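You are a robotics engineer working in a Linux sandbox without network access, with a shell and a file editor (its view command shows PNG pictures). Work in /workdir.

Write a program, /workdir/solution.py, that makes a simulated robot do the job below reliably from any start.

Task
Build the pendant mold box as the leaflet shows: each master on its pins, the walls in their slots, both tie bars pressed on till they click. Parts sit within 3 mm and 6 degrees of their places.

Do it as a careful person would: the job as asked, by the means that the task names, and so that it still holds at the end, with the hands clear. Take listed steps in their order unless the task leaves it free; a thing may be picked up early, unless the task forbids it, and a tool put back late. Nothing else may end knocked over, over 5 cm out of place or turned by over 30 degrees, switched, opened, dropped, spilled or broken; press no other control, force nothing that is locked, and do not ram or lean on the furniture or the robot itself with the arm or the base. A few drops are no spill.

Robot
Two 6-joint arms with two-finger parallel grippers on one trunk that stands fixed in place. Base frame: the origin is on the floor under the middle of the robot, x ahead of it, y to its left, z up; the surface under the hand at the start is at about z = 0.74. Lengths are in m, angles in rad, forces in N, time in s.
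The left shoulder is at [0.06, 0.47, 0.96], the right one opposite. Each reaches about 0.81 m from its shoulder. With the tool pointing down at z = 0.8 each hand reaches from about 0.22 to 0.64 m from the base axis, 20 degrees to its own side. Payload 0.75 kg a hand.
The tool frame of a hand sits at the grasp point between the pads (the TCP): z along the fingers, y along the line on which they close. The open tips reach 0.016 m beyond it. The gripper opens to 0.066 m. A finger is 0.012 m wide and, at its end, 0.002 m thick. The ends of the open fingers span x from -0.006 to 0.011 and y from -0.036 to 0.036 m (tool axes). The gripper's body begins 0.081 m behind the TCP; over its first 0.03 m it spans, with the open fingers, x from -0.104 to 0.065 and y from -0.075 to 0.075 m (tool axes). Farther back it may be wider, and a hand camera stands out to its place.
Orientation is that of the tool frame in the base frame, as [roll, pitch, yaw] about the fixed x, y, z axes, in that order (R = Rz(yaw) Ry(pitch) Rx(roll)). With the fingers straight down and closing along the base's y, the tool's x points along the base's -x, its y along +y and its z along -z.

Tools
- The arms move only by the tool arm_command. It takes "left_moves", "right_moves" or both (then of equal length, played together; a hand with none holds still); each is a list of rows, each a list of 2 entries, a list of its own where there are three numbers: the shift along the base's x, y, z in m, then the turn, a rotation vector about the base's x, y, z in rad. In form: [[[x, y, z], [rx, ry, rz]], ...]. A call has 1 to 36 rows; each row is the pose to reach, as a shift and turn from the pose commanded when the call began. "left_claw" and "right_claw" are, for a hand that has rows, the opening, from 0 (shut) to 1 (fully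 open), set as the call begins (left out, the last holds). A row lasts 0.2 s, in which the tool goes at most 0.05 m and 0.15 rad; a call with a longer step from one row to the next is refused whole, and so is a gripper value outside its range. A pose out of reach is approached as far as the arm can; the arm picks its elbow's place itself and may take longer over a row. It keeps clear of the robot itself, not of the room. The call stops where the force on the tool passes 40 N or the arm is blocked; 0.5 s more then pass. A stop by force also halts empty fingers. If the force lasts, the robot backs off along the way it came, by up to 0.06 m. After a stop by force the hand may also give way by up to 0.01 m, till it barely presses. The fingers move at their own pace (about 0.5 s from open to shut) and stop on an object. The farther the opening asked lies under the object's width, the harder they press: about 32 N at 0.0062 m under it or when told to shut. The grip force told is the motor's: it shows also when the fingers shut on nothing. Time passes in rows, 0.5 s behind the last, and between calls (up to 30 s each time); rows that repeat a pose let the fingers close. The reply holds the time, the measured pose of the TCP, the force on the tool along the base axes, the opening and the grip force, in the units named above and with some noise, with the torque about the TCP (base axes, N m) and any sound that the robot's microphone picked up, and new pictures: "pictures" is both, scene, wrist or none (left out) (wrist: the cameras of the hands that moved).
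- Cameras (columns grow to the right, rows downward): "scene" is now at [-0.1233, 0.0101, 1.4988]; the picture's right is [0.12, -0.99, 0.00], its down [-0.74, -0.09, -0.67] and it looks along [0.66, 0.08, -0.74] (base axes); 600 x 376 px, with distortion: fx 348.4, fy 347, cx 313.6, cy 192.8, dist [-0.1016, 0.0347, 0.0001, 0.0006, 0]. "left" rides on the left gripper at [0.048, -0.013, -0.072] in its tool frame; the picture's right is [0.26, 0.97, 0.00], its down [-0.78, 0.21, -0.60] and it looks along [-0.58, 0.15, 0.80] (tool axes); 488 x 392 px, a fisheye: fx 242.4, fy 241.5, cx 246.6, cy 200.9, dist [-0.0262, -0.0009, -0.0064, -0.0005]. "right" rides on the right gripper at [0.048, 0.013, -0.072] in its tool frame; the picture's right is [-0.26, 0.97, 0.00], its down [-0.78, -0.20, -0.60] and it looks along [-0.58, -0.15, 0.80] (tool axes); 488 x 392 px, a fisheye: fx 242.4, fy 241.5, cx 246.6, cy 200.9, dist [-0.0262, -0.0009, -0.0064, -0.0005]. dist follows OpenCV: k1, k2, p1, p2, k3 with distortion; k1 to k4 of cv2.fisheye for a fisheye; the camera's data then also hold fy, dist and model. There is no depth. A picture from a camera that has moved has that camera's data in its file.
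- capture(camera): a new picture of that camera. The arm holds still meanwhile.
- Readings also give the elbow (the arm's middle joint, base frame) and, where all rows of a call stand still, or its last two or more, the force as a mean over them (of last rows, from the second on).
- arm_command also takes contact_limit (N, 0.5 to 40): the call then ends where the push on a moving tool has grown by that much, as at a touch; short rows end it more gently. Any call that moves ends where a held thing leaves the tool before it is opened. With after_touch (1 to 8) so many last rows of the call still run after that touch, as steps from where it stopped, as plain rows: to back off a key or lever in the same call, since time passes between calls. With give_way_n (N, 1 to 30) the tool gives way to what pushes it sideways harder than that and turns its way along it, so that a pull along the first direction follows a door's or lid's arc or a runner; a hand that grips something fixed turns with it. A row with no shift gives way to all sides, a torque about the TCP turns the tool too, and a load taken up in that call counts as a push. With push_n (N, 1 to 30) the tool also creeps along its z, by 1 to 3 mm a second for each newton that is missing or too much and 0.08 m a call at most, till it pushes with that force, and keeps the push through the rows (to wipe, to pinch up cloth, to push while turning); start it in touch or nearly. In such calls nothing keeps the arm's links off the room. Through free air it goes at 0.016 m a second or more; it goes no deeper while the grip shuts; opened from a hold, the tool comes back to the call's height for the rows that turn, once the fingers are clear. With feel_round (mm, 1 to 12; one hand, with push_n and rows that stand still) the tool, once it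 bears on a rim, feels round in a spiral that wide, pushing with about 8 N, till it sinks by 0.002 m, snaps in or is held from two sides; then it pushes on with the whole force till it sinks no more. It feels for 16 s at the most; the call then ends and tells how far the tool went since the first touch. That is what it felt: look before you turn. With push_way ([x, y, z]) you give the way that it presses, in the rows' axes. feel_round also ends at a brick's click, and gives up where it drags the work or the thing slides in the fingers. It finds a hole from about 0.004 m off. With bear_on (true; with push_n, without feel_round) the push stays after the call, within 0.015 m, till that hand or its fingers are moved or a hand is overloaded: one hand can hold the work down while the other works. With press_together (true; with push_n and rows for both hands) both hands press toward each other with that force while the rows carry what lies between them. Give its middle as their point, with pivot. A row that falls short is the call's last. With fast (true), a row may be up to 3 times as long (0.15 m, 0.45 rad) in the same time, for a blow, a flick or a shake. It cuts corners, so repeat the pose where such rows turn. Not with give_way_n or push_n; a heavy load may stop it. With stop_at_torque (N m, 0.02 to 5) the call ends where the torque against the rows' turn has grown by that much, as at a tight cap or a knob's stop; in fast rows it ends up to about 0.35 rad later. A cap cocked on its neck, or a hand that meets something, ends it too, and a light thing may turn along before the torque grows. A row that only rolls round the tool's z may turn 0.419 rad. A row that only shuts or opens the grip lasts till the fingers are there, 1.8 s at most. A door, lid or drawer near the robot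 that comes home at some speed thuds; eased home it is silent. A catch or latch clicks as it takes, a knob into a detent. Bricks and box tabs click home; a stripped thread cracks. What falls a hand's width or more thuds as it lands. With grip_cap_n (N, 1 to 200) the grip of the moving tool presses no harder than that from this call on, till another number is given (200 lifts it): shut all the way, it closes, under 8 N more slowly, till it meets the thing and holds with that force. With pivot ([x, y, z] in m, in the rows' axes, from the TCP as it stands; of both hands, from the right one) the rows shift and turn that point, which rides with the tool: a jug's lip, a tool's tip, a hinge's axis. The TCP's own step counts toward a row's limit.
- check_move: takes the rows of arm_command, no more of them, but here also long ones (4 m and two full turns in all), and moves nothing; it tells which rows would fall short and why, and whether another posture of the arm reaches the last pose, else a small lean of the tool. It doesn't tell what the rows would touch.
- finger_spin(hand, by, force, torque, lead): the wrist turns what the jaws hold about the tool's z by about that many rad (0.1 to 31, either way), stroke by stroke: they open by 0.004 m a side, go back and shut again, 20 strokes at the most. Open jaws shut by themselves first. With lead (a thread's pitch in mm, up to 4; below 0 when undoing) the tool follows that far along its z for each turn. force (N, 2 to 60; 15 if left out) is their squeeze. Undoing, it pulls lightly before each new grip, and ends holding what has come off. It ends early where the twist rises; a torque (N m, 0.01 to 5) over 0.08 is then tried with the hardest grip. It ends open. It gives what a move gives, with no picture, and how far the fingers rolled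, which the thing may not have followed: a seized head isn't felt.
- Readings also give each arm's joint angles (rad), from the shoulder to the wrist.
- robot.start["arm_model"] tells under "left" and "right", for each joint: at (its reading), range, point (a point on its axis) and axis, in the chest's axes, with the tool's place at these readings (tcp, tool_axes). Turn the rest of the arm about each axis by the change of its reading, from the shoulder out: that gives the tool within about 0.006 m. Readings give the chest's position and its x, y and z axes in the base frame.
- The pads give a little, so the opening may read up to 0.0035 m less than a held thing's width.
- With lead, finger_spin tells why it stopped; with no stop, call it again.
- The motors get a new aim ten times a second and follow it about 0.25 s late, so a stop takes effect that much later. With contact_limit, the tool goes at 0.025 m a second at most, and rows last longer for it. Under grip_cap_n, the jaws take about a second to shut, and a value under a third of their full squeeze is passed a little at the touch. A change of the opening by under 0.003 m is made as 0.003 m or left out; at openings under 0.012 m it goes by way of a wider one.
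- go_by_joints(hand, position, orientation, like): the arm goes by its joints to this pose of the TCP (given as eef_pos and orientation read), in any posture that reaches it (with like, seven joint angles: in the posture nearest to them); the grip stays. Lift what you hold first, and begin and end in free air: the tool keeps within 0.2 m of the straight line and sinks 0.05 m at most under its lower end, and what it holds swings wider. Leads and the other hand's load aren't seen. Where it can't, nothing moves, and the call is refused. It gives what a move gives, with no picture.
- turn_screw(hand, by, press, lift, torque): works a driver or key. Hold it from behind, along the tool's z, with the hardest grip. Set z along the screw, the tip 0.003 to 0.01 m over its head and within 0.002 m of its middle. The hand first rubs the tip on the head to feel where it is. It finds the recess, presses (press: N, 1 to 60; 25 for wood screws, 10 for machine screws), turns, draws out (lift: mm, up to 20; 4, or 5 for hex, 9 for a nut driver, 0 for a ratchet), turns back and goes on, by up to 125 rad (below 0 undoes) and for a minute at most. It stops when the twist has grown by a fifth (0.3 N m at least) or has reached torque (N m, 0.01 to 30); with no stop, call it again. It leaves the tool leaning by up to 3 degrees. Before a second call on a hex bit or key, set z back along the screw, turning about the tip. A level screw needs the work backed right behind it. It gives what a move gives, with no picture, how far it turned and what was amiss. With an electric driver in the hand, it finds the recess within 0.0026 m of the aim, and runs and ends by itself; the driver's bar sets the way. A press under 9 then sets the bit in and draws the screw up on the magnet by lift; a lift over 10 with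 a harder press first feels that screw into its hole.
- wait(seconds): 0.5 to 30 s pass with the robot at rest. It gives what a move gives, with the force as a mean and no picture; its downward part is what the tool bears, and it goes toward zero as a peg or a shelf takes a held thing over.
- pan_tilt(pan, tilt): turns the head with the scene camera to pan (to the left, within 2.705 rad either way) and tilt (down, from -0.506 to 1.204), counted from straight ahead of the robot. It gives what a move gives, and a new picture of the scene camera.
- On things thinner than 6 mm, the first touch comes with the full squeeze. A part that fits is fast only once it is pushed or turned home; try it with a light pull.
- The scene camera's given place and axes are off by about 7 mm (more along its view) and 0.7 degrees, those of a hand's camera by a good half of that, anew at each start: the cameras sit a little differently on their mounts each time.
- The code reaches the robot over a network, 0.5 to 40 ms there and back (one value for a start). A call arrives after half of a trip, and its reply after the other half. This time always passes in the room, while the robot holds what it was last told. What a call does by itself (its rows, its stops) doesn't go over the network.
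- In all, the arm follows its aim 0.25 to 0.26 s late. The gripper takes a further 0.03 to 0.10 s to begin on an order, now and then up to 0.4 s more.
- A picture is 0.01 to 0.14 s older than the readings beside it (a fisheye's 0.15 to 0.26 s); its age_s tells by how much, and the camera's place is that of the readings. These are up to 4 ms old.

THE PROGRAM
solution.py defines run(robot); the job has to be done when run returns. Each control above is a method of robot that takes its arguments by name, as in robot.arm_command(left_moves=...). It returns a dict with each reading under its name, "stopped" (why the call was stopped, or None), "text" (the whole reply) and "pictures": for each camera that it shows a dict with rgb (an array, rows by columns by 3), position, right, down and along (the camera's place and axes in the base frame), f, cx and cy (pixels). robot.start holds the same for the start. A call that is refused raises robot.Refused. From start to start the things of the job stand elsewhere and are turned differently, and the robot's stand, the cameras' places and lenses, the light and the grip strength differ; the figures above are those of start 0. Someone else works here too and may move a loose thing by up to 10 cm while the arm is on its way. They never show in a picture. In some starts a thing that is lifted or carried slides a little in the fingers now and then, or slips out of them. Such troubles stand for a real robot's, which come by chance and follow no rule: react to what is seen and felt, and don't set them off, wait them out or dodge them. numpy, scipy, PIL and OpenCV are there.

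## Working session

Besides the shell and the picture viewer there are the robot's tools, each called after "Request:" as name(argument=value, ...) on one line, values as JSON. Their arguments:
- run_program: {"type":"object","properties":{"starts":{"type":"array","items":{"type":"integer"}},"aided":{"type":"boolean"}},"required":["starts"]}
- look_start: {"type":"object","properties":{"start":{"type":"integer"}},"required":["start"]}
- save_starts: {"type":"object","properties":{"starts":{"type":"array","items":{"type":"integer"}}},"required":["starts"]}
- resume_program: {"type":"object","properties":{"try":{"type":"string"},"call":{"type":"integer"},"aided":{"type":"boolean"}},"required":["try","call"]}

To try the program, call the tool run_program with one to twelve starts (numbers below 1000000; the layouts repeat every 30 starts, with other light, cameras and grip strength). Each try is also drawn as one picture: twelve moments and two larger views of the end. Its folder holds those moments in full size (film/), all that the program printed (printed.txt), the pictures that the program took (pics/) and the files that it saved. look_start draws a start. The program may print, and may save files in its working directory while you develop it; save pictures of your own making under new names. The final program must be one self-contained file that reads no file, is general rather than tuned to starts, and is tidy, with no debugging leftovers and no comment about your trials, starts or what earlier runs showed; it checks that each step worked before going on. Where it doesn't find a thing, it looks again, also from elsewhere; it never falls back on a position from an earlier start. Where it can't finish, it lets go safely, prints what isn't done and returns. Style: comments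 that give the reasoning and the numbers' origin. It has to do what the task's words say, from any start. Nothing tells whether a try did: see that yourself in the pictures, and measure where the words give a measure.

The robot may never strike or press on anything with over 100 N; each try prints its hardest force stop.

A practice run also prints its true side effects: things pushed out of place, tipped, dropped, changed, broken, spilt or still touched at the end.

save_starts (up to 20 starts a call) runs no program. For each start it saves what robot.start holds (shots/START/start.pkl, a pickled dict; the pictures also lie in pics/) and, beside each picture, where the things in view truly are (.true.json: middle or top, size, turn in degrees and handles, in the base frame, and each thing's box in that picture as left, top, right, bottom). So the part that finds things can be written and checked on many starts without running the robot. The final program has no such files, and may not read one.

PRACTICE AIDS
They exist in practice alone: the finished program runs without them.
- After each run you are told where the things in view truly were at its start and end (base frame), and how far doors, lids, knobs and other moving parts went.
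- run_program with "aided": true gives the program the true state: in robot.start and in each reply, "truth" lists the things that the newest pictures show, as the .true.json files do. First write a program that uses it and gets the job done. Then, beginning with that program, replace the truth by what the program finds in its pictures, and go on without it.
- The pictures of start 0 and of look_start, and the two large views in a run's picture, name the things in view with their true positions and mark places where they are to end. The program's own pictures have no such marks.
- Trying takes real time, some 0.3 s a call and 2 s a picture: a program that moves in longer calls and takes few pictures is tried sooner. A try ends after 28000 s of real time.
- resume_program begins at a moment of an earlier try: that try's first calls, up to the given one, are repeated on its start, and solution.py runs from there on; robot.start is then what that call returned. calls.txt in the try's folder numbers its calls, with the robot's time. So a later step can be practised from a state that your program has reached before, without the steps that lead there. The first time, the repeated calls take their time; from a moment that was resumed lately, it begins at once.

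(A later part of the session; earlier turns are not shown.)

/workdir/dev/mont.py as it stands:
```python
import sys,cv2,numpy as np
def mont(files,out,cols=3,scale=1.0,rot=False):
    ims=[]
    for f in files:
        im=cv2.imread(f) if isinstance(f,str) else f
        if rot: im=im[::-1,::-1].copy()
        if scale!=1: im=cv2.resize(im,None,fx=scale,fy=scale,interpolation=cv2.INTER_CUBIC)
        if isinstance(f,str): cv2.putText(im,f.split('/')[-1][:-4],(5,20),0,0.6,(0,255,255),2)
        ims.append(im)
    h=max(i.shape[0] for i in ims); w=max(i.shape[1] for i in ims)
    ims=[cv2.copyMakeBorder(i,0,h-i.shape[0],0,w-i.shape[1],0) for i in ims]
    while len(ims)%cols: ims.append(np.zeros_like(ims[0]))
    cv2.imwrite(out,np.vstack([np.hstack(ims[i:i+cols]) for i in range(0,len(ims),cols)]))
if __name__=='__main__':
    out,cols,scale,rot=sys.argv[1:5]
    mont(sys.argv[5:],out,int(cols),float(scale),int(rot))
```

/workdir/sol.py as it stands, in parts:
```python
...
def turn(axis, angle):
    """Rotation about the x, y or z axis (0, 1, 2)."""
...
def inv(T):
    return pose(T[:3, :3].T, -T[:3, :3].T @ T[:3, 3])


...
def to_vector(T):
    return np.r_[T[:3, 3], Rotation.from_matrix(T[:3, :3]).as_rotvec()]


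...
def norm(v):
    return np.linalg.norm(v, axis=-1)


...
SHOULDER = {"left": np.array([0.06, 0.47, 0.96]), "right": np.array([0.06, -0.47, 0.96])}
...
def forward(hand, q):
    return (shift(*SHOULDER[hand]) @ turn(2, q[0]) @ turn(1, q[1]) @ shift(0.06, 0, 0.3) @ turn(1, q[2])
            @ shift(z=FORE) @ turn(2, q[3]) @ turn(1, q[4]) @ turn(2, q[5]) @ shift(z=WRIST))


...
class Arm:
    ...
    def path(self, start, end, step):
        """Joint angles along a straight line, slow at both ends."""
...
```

```bash
cd /workdir && cat runs/011_start0/printed.txt | head -20; cat > dev/t8.py <<'E'
import sys,pickle;sys.path.insert(0,'.')
from sol import *
np.set_printoptions(linewidth=220,suppress=True,precision=1)
L=pickle.load(open(sys.argv[1],'rb'));h='left'
def err(q,q0):
    A,B=forward(h,q),forward(h,q0);return np.r_[A[:3,3]-B[:3,3],to_vector(A@inv(B))[3:]*.2]*1000
for size,hold,ok,start,end,way,q1,q2,q3,j,f in L[:64]:
    T=forward(h,end);print('%.3f'%size,hold,'q2 %5.2f q3 %.2f q4 %5.2f q6 %5.2f'%(end[1],end[2],end[3],end[5]),way.astype(int),(q1-end)*1000,(q2-q1)*1000,(q3-q2)*1000,err(q3,end)[:3])
E
python dev/t8.py runs/011_start0/log.pkl
```

```text
0.080 2 q2  0.52 q3 1.42 q4  0.12 q6  2.32 [-1 -1  1  1 -1  1] [ -2.7 -16.7  26.    1.8 -13.1   1.5] [-0.2 -1.   2.9 -1.5  3.9  0.3] [ 0.  -0.1 -0.1 -0.   0.3  0. ] [-4.6  3.7  0.5]
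0.020 2 q2  0.46 q3 1.48 q4  0.10 q6  2.36 [ 1 -1  1 -1  1  1] [  1.2 -17.5  24.1  -3.3  -0.8   8.3] [-0.2 -0.8  1.5  0.  -3.5 -0.2] [-0.1  0.4 -1.4 -0.   1.   0. ] [-3.7  4.3  1.4]
0.004 2 q2  0.45 q3 1.49 q4  0.09 q6  2.37 [ 0  1 -1 -1  1  0] [ 0.8 -8.8 14.1  3.8 -0.8 -1.1] [-0.7 -1.1  3.3 -2.7 -4.5  4.4] [ 0.3 -0.5  0.8 -0.  -0.3  0.3] [-2.2  3.2 -0.3]
0.002 2 q2  0.44 q3 1.52 q4  0.09 q6  2.37 [-1 -1  1  1 -1 -1] [ -3.1 -15.2  18.    0.6  -7.9  -1.5] [-0.5 -0.7  4.4 -1.2  3.4 -0.3] [-0.3 -0.2  0.   0.3  0.4 -2.4] [-4.7  2.8  1.1]
0.080 4 q2  0.48 q3 1.47 q4 -0.18 q6 -2.34 [ 1  1 -1 -1 -1 -1] [  3.9 -10.   29.   -3.1 -18.7   4.3] [-1.1 -0.9 -0.   2.7  5.9 -5.6] [ 0.5 -0.7  1.2  1.1 -1.5  1.9] [-3.7  4.6 -3.1]
0.020 4 q2  0.46 q3 1.57 q4 -0.19 q6 -2.32 [-1 -1  1 -1 -1  1] [ -1.3 -18.4  24.9  -2.7 -14.6   6.6] [-0.1 -1.9  3.2  4.4  0.6  1.4] [ 0.1  0.3 -0.4  0.   0.2  0.1] [-4.1  2.4  1.8]
0.004 4 q2  0.45 q3 1.60 q4 -0.20 q6 -2.29 [ 1  1  1 -1 -1  1] [  2.4  -2.1  31.1   4.8 -22.8  -0.3] [ 0.9 -3.8  1.8 -4.8  3.5  1.6] [-1.1 -1.4 -0.7  2.2  0.4 -2.8] [-4.5  4.9 -5.6]
0.002 4 q2  0.43 q3 1.64 q4 -0.20 q6 -2.29 [ 0 -1  1  0 -1  0] [  0.4 -19.9  30.2  -4.3 -17.3   7.5] [-0.8  0.4  0.7  6.4  3.7 -2.7] [ 0.2 -0.2  0.4 -0.5  0.2  2.5] [-5.1  3.6  0.5]
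0.080 2 q2  0.20 q3 1.94 q4 -0.17 q6 -1.50 [ 1 -1  1  1  1  1] [  6.6 -27.9  21.6   6.3  -3.8   2.5] [ 0.7  0.2  0.1 -8.3  0.2  4.1] [-0.1 -0.2  0.4 -0.  -0.1 -0.1] [-3.   4.5  4.7]
0.020 2 q2  0.12 q3 2.00 q4 -0.17 q6 -1.51 [-1 -1  1 -1  1 -1] [  2.3 -31.3  24.5  -3.6  -3.7  -1.1] [-0.5  0.1  0.6  4.6 -0.8 -1.7] [ 0.1  0.2 -0.3  0.   0.1  0.1] [-4.6  3.9  4.4]
0.004 2 q2  0.10 q3 2.01 q4 -0.16 q6 -1.51 [-1  1 -1  1  0  0] [  1.7 -13.8  13.3   1.5  -4.5   2.9] [-1.3  0.   1.   5.9  1.1 -0.2] [-0.2 -2.   3.6 -2.5 -1.8 -0.7] [-3.2  3.1  0.7]
0.002 2 q2  0.08 q3 2.04 q4 -0.16 q6 -1.50 [ 1 -1  1 -1 -1  1] [  6.9 -29.9  21.8  -3.4  -9.7   8.4] [-1.5 -1.6  1.3  3.7  0.8 -3.4] [ 0.   0.5  0.5 -0.1 -1.   0.2] [-2.8  4.   4.4]
0.080 4 q2  0.17 q3 1.87 q4  0.06 q6  0.24 [-1  1 -1  1  1  1] [ -0.1 -13.8  21.6   3.   -3.6   4.3] [ 0.1  0.3 -1.6 -0.   3.3  2.1] [ 0.8 -0.5 -0.1 -1.3 -4.2  0.2] [-3.8  3.4  0. ]
0.020 4 q2  0.22 q3 1.81 q4  0.05 q6  0.28 [ 1  1 -1 -1  1  1] [  4.9 -12.5  22.8   0.1   0.   12.3] [ 0.4  0.1 -1.  -1.5 -6.  -1.1] [ 0.2  0.1 -0.5  0.   0.4  0.2] [-3.4  4.5 -0.8]
0.004 4 q2  0.21 q3 1.84 q4  0.06 q6  0.28 [-1  1  1  1 -1 -1] [ 3.3 -3.8 18.7  0.9 -4.2  4. ] [ 0.2 -9.2  0.8 -1.7 -0.6  1.2] [-0.5 -1.9 -0.2 -0.1  2.2 -0.3] [-3.7  3.7  0.7]
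0.002 4 q2  0.19 q3 1.86 q4  0.05 q6  0.30 [ 1  1  1 -1 -1  1] [  4.1  -2.1  24.8  -1.9 -13.5   8.3] [ 0.5 -8.1 -1.6  1.6 11.4  0.5] [ 0.1 -3.5  0.8 -1.6 -2.   0.8] [-4.6  4.8 -0.9]
0.080 2 q2  0.87 q3 0.77 q4 -0.21 q6 -1.42 [-1  1 -1 -1  1 -1] [  0.6 -10.8  40.    0.2 -16.7   2.5] [ -0.2   0.7 -10.1  -0.5   5.2  -2.2] [ 0.1  1.1 -2.8  0.   1.7 -0.3] [-2.6  2.1 -3. ]
0.020 2 q2  0.92 q3 0.64 q4 -0.20 q6 -1.46 [-1  1 -1  1  1 -1] [ -2.1  -6.1  30.2   4.6 -10.3   1.4] [ 0.5  1.4  2.6 -3.5 -8.5  1.3] [-0.3  1.2  0.8  0.3  0.2  1.1] [-2.7  1.1 -8. ]
0.004 2 q2  0.90 q3 0.73 q4 -0.20 q6 -1.46 [-1 -1  1  0 -1  1] [  1.6 -16.1  42.2  -0.7 -26.    6.1] [-0.2 -2.1 -0.9  1.  10.2  1.1] [ 0.2  0.9 -3.4 -0.2  0.5 -0.3] [-2.4  3.  -1.4]
0.002 2 q2  0.88 q3 0.76 q4 -0.20 q6 -1.45 [ 1  1 -1 -1  1  1] [  3.2  -1.4  25.5  -0.3 -14.1   2.7] [ 0.1  0.   9.7  0.3 -6.   0.1] [-0.2 -1.   1.5 -0.  -0.6 -0.1] [-1.8  3.6 -9.5]
0.080 4 q2  0.91 q3 0.60 q4 -0.04 q6  2.46 [-1  1 -1  1  1  1] [ 0.3 -2.9 26.4 -0.8 -9.5  7. ] [ 0.4 -0.4 -1.5  0.8  2.6  0.4] [ 0.   1.3 -6.3  1.2  3.4 -0.1] [-1.5  2.3 -4.3]
0.020 4 q2  1.13 q3 0.20 q4 -0.05 q6  2.48 [ 1  1 -1 -1  1  1] [  2.5 -59.2 137.6  -0.7 -62.1   4.5] [ -0.3  -4.4 -12.9   2.9   6.9   0.5] [  0.3   4.3  33.1  -1.2 -25.9  -1.1] [ -1.    2.8 -11.2]
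0.004 4 q2  1.04 q3 0.41 q4 -0.07 q6  2.48 [ 1 -1  1 -1 -1  1] [  4.4 -20.   51.5  -1.7 -22.   11.2] [ -0.2  -4.9  34.5   2.3 -24.4  -0.7] [ 0.4 -1.7  2.7 -1.6 -2.2  0.2] [ -1.3   4.2 -10.6]
0.002 4 q2  1.02 q3 0.48 q4 -0.07 q6  2.49 [-1  1 -1  1  1 -1] [ -2.8  -5.3  44.7   1.9 -19.5   0.1] [  0.   -6.3  24.7  -0.3 -14.9  -0.7] [ 0.5 -1.   0.3 -0.7  0.1  0.4] [ -4.7   2.6 -13. ]
0.080 2 q2  0.30 q3 1.76 q4  0.21 q6  1.40 [ 1 -1  1  1 -1 -1] [  7.1 -24.4  28.4   0.5 -17.   11. ] [ 0.1 -0.1  0.2 -0.4  1.9  0.3] [-0.3 -0.   0.4  0.  -0.3 -0.4] [-4.   4.4  2.3]
0.020 2 q2  0.29 q3 1.72 q4  0.19 q6  1.47 [ 1  1 -1 -1  1  1] [  7.2 -11.5  25.4  -5.4  -7.4  17.3] [-0.2 -1.1  0.   5.4  1.3 -1.3] [-0.1  0.2 -1.5 -0.1  1.2  0.2] [-5.1  4.8 -1.4]
0.004 2 q2  0.27 q3 1.76 q4  0.20 q6  1.47 [-1 -1  1  1 -1 -1] [  4.6 -18.   14.7  -2.6  -7.5  12.8] [-0.4 -0.3  1.3  1.2 -0.8 -1.1] [ 0.4  0.3 -0.5 -1.2  1.1  1. ] [-2.3  2.2  3. ]
0.002 2 q2  0.25 q3 1.78 q4  0.20 q6  1.49 [1 1 1 0 0 0] [ 6.9  0.5 14.7  0.3 -2.6  8.4] [ 0.3 -7.3  3.1 -1.9 -4.9 -0.1] [-0.1 -0.6  0.6  0.  -0.3  1.9] [-3.3  3.8 -2. ]
0.080 4 q2 -0.02 q3 2.15 q4  0.11 q6  2.35 [-1 -1  1 -1 -1  1] [  0.6 -31.9  13.4  -4.3   3.9   6.1] [-0.3 -0.4  0.2  2.   4.7  3.4] [ 0.3 -0.1  0.1 -0.  -0.   0.3] [-4.6  1.7  6.5]
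0.020 4 q2  0.01 q3 2.12 q4  0.12 q6  2.33 [-1  1 -1  1 -1 -1] [  4.9 -17.   14.6  -2.6   1.8  11.3] [ 0.4 -0.8  0.6 -2.  -1.4  2.7] [ 0.1  0.1 -0.5 -0.1  0.4  0.2] [-3.8  2.7  1.8]
0.004 4 q2 -0.01 q3 2.12 q4  0.12 q6  2.33 [-1  1 -1  1  1 -1] [ 2.6 -2.8  8.6 -0.   5.7 10.6] [-0.3 -9.6 -0.6  1.2 -1.1 -2.1] [ 0.4 -1.7  0.9 -2.7 -1.4  2.1] [-2.6  1.8  2.1]
0.002 4 q2 -0.03 q3 2.14 q4  0.12 q6  2.33 [-1 -1  1  1 -1 -1] [  2.2 -26.9   8.6  -0.5   1.7   3.9] [-1.6 -0.1  1.8 -3.4 -1.6  7.1] [ 0.7 -0.2  0.5 -1.3  0.1  3.4] [-2.6  0.7  5.8]
0.080 2 q2 -0.08 q3 2.22 q4 -0.00 q6  0.02 [-1 -1  1 -1 -1 -1] [  3.  -36.6  16.7  -7.4   1.3  13.3] [-0.2  1.5  0.4  4.7  3.   0.7] [ 0.1  0.1  0.3  0.5 -0.4 -2.2] [-4.5  2.5  6. ]
0.020 2 q2 -0.11 q3 2.17 q4 -0.02 q6  0.03 [-1  1 -1 -1  1  0] [  1.  -16.6  17.   -0.9  10.2   6.2] [ 1.9 -0.4  0.1 -3.3 -2.5  5. ] [-0.2  0.4 -0.4  0.   0.  -0.2] [-6.   2.7  0.1]
0.004 2 q2 -0.12 q3 2.19 q4 -0.03 q6  0.04 [-1  1  1 -1  1 -1] [ 1.1 -8.7 22.4 -3.9  3.5  1.5] [ 1.4 -8.5 -0.4 -0.4  1.9  1.5] [ 0.3  0.1 -1.2 -0.   1.2  0.2] [-7.1  3.2 -0.9]
0.002 2 q2 -0.14 q3 2.21 q4 -0.03 q6  0.03 [-1 -1  1  1 -1 -1] [  4.3 -30.8  11.6   3.7   1.7   9. ] [-0.  -0.4  1.6 -2.1 -1.1 -0.7] [-0.1 -0.1  0.5  0.  -0.4 -0.1] [-2.7  2.8  5.6]
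0.080 4 q2  0.22 q3 1.79 q4 -0.00 q6  0.08 [ 1  1 -1  1  1  1] [  7.1 -12.9  26.9  -1.7  -8.2   9.4] [-0.1  0.9 -2.8  1.4  5.9  1.2] [ 0.1 -1.3  0.8  0.  -1.5  0.1] [-5.6  4.7 -1.5]
0.020 4 q2  0.22 q3 1.84 q4 -0.01 q6  0.12 [ 1  1  1 -1 -1  1] [  3.8 -10.7  18.9   0.3 -11.7  10.4] [ 0.1  0.5 -0.5  0.1  8.  -2.1] [-0.2 -0.7  0.2  0.3  2.4 -2.4] [-4.8  2.9 -0.7]
0.004 4 q2  0.20 q3 1.86 q4 -0.01 q6  0.11 [-1 -1 -1  1  1 -1] [  2.  -17.1   5.1   2.6   1.2   2.2] [ 0.4  0.8  7.5 -2.3 -8.1  1.6] [ 0.6 -1.   3.8 -0.  -2.7  0.6] [-2.3  1.8  2.3]
0.002 4 q2  0.18 q3 1.88 q4 -0.00 q6  0.11 [-1 -1  1  1  1 -1] [  0.8 -18.6  17.6  -1.1   0.7   6.6] [ 1.  -0.7  0.8 -0.9 -6.   1.5] [ 0.3 -0.5  1.1 -0.2 -1.6  0.4] [-3.9  1.5  2.3]
0.080 2 q2  0.06 q3 2.13 q4 -0.01 q6  0.13 [-1  1  1  0 -1 -1] [ -0.1 -20.8  23.5  -1.6  -8.8  -1.6] [-0.3 -0.2  0.4  1.   6.7  1.1] [ 0.2 -0.2 -0.6 -0.   0.8  0.2] [-4.9  4.7  1.1]
0.020 2 q2  0.11 q3 2.11 q4 -0.01 q6  0.11 [-1  1 -1 -1 -1 -1] [  1.  -14.8  15.3   1.    0.8   2.9] [-0.4  0.1 -0.2  0.3  2.1 -1.6] [ 0.  -0.  -0.8  0.   0.8 -0. ] [-3.2  3.8  1.4]
0.004 2 q2  0.11 q3 2.11 q4  0.00 q6  0.11 [-1  1 -1  1  1 -1] [ 2.5 -9.7 20.4  1.1 -2.4  0.2] [ 0.9 -0.5 -1.  -1.9  5.7  2.1] [-0.2 -0.  -1.2  0.   1.2 -0.2] [-4.2  5.6 -1. ]
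0.002 2 q2  0.10 q3 2.13 q4  0.00 q6  0.12 [ 1  1  1  0 -1  0] [ 0.6 -5.3 19.6  2.5 -4.4 -2.5] [ 0.2 -8.4 -1.1 -2.2 13.8  0.5] [ 0.1 -2.2  0.8 -0.3 -0.6  0.3] [-5.2  5.7  0.6]
0.080 4 q2  0.47 q3 1.41 q4 -0.15 q6  1.21 [-1  1 -1 -1  1  1] [ -0.  -10.7  26.2  -1.4  -6.4   1.6] [-0.2  0.8 -2.1  3.3  4.8  0.3] [ 0.3 -0.2 -0.5 -0.  -4.8 -0.8] [-2.7  4.4 -2. ]
0.020 4 q2  0.51 q3 1.33 q4 -0.16 q6  1.21 [ 1  1 -1 -1  1  0] [-1.4 -9.5 27.9  3.3 -6.2  2.1] [-0.2 -0.5 -0.4 -1.1 -2.  -1.9] [ 0.   0.3 -1.2  0.   0.9 -0.1] [-3.5  4.2 -3.1]
0.004 4 q2  0.48 q3 1.38 q4 -0.16 q6  1.22 [ 0 -1  1 -1 -1  1] [ -0.9 -14.6  22.7   2.5 -12.9   4.1] [ 0.6 -0.9  3.2 -0.6  2.   1.2] [-0.2 -0.1  0.5 -0.  -0.4 -0.1] [-2.5  3.8 -0.2]
0.002 4 q2  0.46 q3 1.40 q4 -0.16 q6  1.22 [ 1  1 -1  0  1  0] [-0.5 -1.3 12.   3.1 -3.2 -1.1] [ 0.3 -0.8  4.7  0.8 -3.5  0.6] [-0.  -0.5  0.8 -0.  -0.3  0. ] [-1.6  3.3 -4. ]
0.080 2 q2  0.44 q3 1.49 q4  0.08 q6  2.38 [-1 -1  1  1 -1  1] [ -4.6 -17.1  20.4   2.7 -11.4   1.3] [ 0.5  1.7 -1.   0.1  4.9  0.4] [0. 0. 0. 0. 0. 0.] [-3.3  2.1  1.7]
0.020 2 q2  0.43 q3 1.56 q4  0.08 q6  2.36 [-1  1  1  0 -1 -1] [ -2.6 -10.3  27.5  -2.5 -21.4   2.9] [-0.5 -0.1  0.5  0.2  9.5 -0.6] [-0.5  0.3 -1.2  3.1  0.7 -1. ] [-4.6  3.7 -2.9]
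0.004 2 q2  0.42 q3 1.59 q4  0.07 q6  2.38 [ 1 -1  1 -1  1  1] [  1.  -15.4  20.8  -4.2  -5.5   2.4] [ 0.8 -0.4  0.8 -1.  -5.4  1.2] [-0.2 -0.   0.4  0.  -0.4 -0.2] [-2.4  2.9  1.1]
0.002 2 q2  0.39 q3 1.63 q4  0.07 q6  2.38 [ 1 -1  1  0 -1  0] [  1.6 -18.6  25.4   2.5 -18.5   0.1] [ 0.1  1.1 -1.4 -3.   4.7 -0.4] [ 0.  -0.3  0.9 -0.1 -0.7  2. ] [-1.9  3.6  1.2]
0.080 4 q2  0.63 q3 1.21 q4 -0.19 q6  2.25 [ 1  1 -1 -1  1 -1] [  4.9 -17.9  36.6   1.5  -5.   -0.4] [-0.6 -0.5  0.8 -0.8 -7.6 -0.5] [ 0.3  0.  -0.4 -0.9 -0.8  2.3] [-3.7  5.5 -1.1]
0.020 4 q2  0.64 q3 1.25 q4 -0.17 q6  2.27 [ 1  1  1  1 -1  1] [  1.8  -7.7  38.4   4.7 -21.4   4.9] [-0.4 -0.  -0.9 -0.2  2.2 -0.5] [ 0.4  0.4 -2.5 -1.4  3.4  0.4] [-4.4  5.  -5.9]
0.004 4 q2  0.63 q3 1.29 q4 -0.18 q6  2.28 [-1 -1  1 -1 -1  1] [ -1.3 -13.4  25.7   0.2 -18.2   6.1] [-0.3  0.9 -0.4  0.8  1.9  1.6] [ 0.2 -0.5  1.3  0.  -0.7  0.3] [-3.   1.7 -1.1]
0.002 4 q2  0.63 q3 1.30 q4 -0.18 q6  2.28 [ 0  1 -1  0  1 -1] [ 1.1 -5.5 15.3  2.9 -9.2 -2.8] [ 0.1 -0.7  4.3 -0.9 -2.9  0.9] [ 0.  -0.3  1.  -0.  -0.6  0.2] [-1.9  2.7 -2.5]
0.080 2 q2  0.86 q3 0.71 q4 -0.03 q6  2.08 [-1  1 -1  1  1 -1] [ -4.1 -31.8  77.9   0.9 -34.3   2.6] [-0.5  1.6 -8.1  0.8  3.8 -0.8] [ 0.5 -1.   1.1 -1.  -1.9  0.5] [-5.6  4.  -3.6]
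0.020 2 q2  0.83 q3 0.84 q4 -0.03 q6  2.07 [-1 -1  1  1 -1 -1] [ -3.1 -13.4  38.5   5.2 -28.6   2.2] [ 0.2 -0.6  2.9 -2.   4.4 -0.5] [ 0.1  0.2 -0.8  0.   0.5  0.1] [-2.8  2.6 -4.4]
0.004 2 q2  0.79 q3 0.91 q4 -0.02 q6  2.06 [-1 -1  1  1 -1 -1] [ -3.  -10.6  29.6   4.1 -16.    2.4] [-0.1  1.6  4.3 -1.7 -0.5  0.3] [ 0.2 -1.   1.2 -0.5 -1.1 -1.7] [-3.4  2.9 -4.8]
0.002 2 q2  0.78 q3 0.94 q4 -0.02 q6  2.06 [ 1  1 -1  1 -1  0] [  2.9  -3.2  30.9   2.4 -30.8   4.2] [-0.3  0.8 -0.5  1.3 12.7 -0.4] [ 0.6 -0.1 -1.1 -1.8  2.2  0.9] [-0.4  4.5 -7.2]
0.080 4 q2  0.86 q3 0.75 q4 -0.01 q6 -0.17 [ 1  1 -1  1  1 -1] [ -0.5 -12.6  41.8   4.1 -16.2  -2.8] [ 0.1 -0.4 -0.3 -4.4 -2.1  1.9] [-0.  -0.7  1.2  0.3 -2.4 -0. ] [-2.6  3.2 -4.9]
0.020 4 q2  0.91 q3 0.61 q4 -0.03 q6 -0.17 [-1  1 -1 -1  1  1] [ -2.5 -18.6  53.3   2.5 -20.    3.4] [-0.4 -1.  -5.6 -1.2  2.4  1.3] [ 0.2 -0.6 -4.9  0.7  1.5  0.2] [-3.1  2.6 -1.2]
0.004 4 q2  0.90 q3 0.65 q4 -0.03 q6 -0.15 [-1  1 -1 -1 -1  1] [ -1.6  -4.3  26.8  -5.6 -23.7   2. ] [ 0.1  1.4 -1.5  6.1  7.   0.6] [ 0.   0.4 -0.7 -0.2  1.3 -0. ] [-1.5  0.9 -5.9]
0.002 4 q2  0.89 q3 0.68 q4 -0.03 q6 -0.16 [ 0 -1  1  0  0 -1] [ -0.3 -16.   43.2   2.3 -22.1   0.1] [  0.2   0.4 -14.   -1.4   9.3  -0.3] [ 0.2  2.3 -9.4 -2.   6.8 -0.2] [-1.3  1.6  1.6]
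```

```bash
cd /workdir && cat > dev/t9.py <<'E'
import sys,pickle;sys.path.insert(0,'.')
from sol import *
np.set_printoptions(linewidth=220,suppress=True,precision=2)
L=pickle.load(open(sys.argv[1],'rb'));h='left'
sag,band=np.array([[0, 13, -10, 0, 24, 0], [6, 15, 6.5, 3, 5.5, 7]])*1e-3
def err(q,q0):
    A,B=forward(h,q),forward(h,q0);return np.r_[A[:3,3]-B[:3,3],to_vector(A@inv(B))[3:]*.2]*1000
L=[l for l in L if l[4][2]>.6]
print('ik-vs-joint reading',np.array([l[9][:6]-l[8] for l in L]).mean(0)*1000,np.array([l[9][:6]-l[8] for l in L]).std(0)*1000)
for which in (6,7,8):
  for sizes in ((.08,.02),(.004,.0015)):
    A=[];b=[];E=[]
    for l in L:
        size,hold,ok,start,end,way=l[:6]
        if size not in sizes or (way==0).any(): continue
        J=np.array([err(end+1e-3*v,end) for v in np.eye(6)]).T
        T=forward(h,end);reach=norm(T[:2,3]-SHOULDER[h][:2])
        g=np.c_[J[:,1]*(reach-.45)*10,J[:,2]*(np.sin(end[1]+end[2])-.9)*10,J[:,4]*np.cos(end[5]),J[:,3]*np.sin(end[5]),J[:,4]*np.sin(end[1]+end[2]+end[4])*3]
        A.append(np.c_[J,J*way,np.eye(6)[:,:3],g]);b.append(err(l[which],end));E.append(end)
    A=np.array(A);b=np.array(b);M=A.reshape(-1,A.shape[-1]);x=np.linalg.solve(M.T@M+np.eye(M.shape[1])*.01,M.T@b.ravel())
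    r=b-A@x
    for e,end in zip(r,E):
        R=turn(2,-end[0])[:3,:3];e[:3]=R@e[:3];e[3:]=R@e[3:]
    print(which,sizes,len(b),'sag',x[:6]+sag*1000,'band',band*1000-x[6:12],'off',x[12:15],'g',x[15:],'\n   rms',np.sqrt((r**2).mean(0)))
E
python dev/t9.py runs/011_start0/log.pkl
```

```text
ik-vs-joint reading [ 1450.39     1.88 -1535.96  1557.01 -1190.47  1154.11] [ 421.99    0.93  433.37  409.15  218.07 1541.97]
6 (0.08, 0.02) 53 sag [ 0.43 18.99  8.28  0.14 -1.53  3.69] band [ 4.19 10.09  5.81  1.49  0.57  5.49] off [-2.6   2.76  7.98] g [2.83 4.2  0.74 0.23 0.64] 
   rms [1.15 0.75 1.37 0.42 0.8  0.6 ]
6 (0.004, 0.0015) 28 sag [ 0.18 20.49 -4.74  0.44 11.25  1.71] band [ 4.11  6.37 -0.13  1.71 -0.86  5.78] off [-2.66  2.84  4.17] g [ 4.86 -2.79  0.16  0.43 -3.46] 
   rms [0.94 0.73 1.81 0.43 0.96 0.52]
7 (0.08, 0.02) 53 sag [ 1.11 19.81  8.41  0.06 -1.74  4.69] band [ 4.24 11.03  5.93  2.16  3.73  5.19] off [-2.87  2.6   8.42] g [2.67 4.34 1.22 0.55 1.62] 
   rms [1.16 0.78 1.73 0.37 0.83 0.54]
7 (0.004, 0.0015) 28 sag [-2.1  17.17  0.29  0.68 10.74 -0.32] band [4.37 8.72 2.66 2.92 2.86 6.37] off [-1.62  3.17  3.97] g [ 7.68 -2.6   1.75  0.24 -2.36] 
   rms [1.06 0.74 1.65 0.36 0.98 0.51]
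8 (0.08, 0.02) 53 sag [ 1.45 19.08  8.07  0.12 -1.14  4.86] band [ 4.3  11.24  5.87  2.29  4.38  5.39] off [-2.92  2.45  8.09] g [2.76 4.08 0.71 0.4  0.46] 
   rms [1.07 0.76 1.78 0.36 0.82 0.54]
8 (0.004, 0.0015) 28 sag [-1.92 16.54  1.02  0.49 10.3  -0.13] band [4.47 9.38 3.16 2.96 3.21 6.43] off [-1.68  3.09  3.99] g [ 7.71 -2.34  1.96  0.05 -2.11] 
   rms [0.97 0.71 1.59 0.37 0.94 0.56]
```

```bash
cd /workdir && python dev/mont.py v/m1.png 3 1 0 $(for s in 1 2 3 5 7 9 11 14 17 19 22 27; do echo shots/$s/pics/000_scene.png; done) && python dev/mont.py v/m2.png 3 1.2 0 $(for s in 1 7 9 14 22 16; do echo shots/$s/pics/000_left.png; done)
```

```text
(no output)
```

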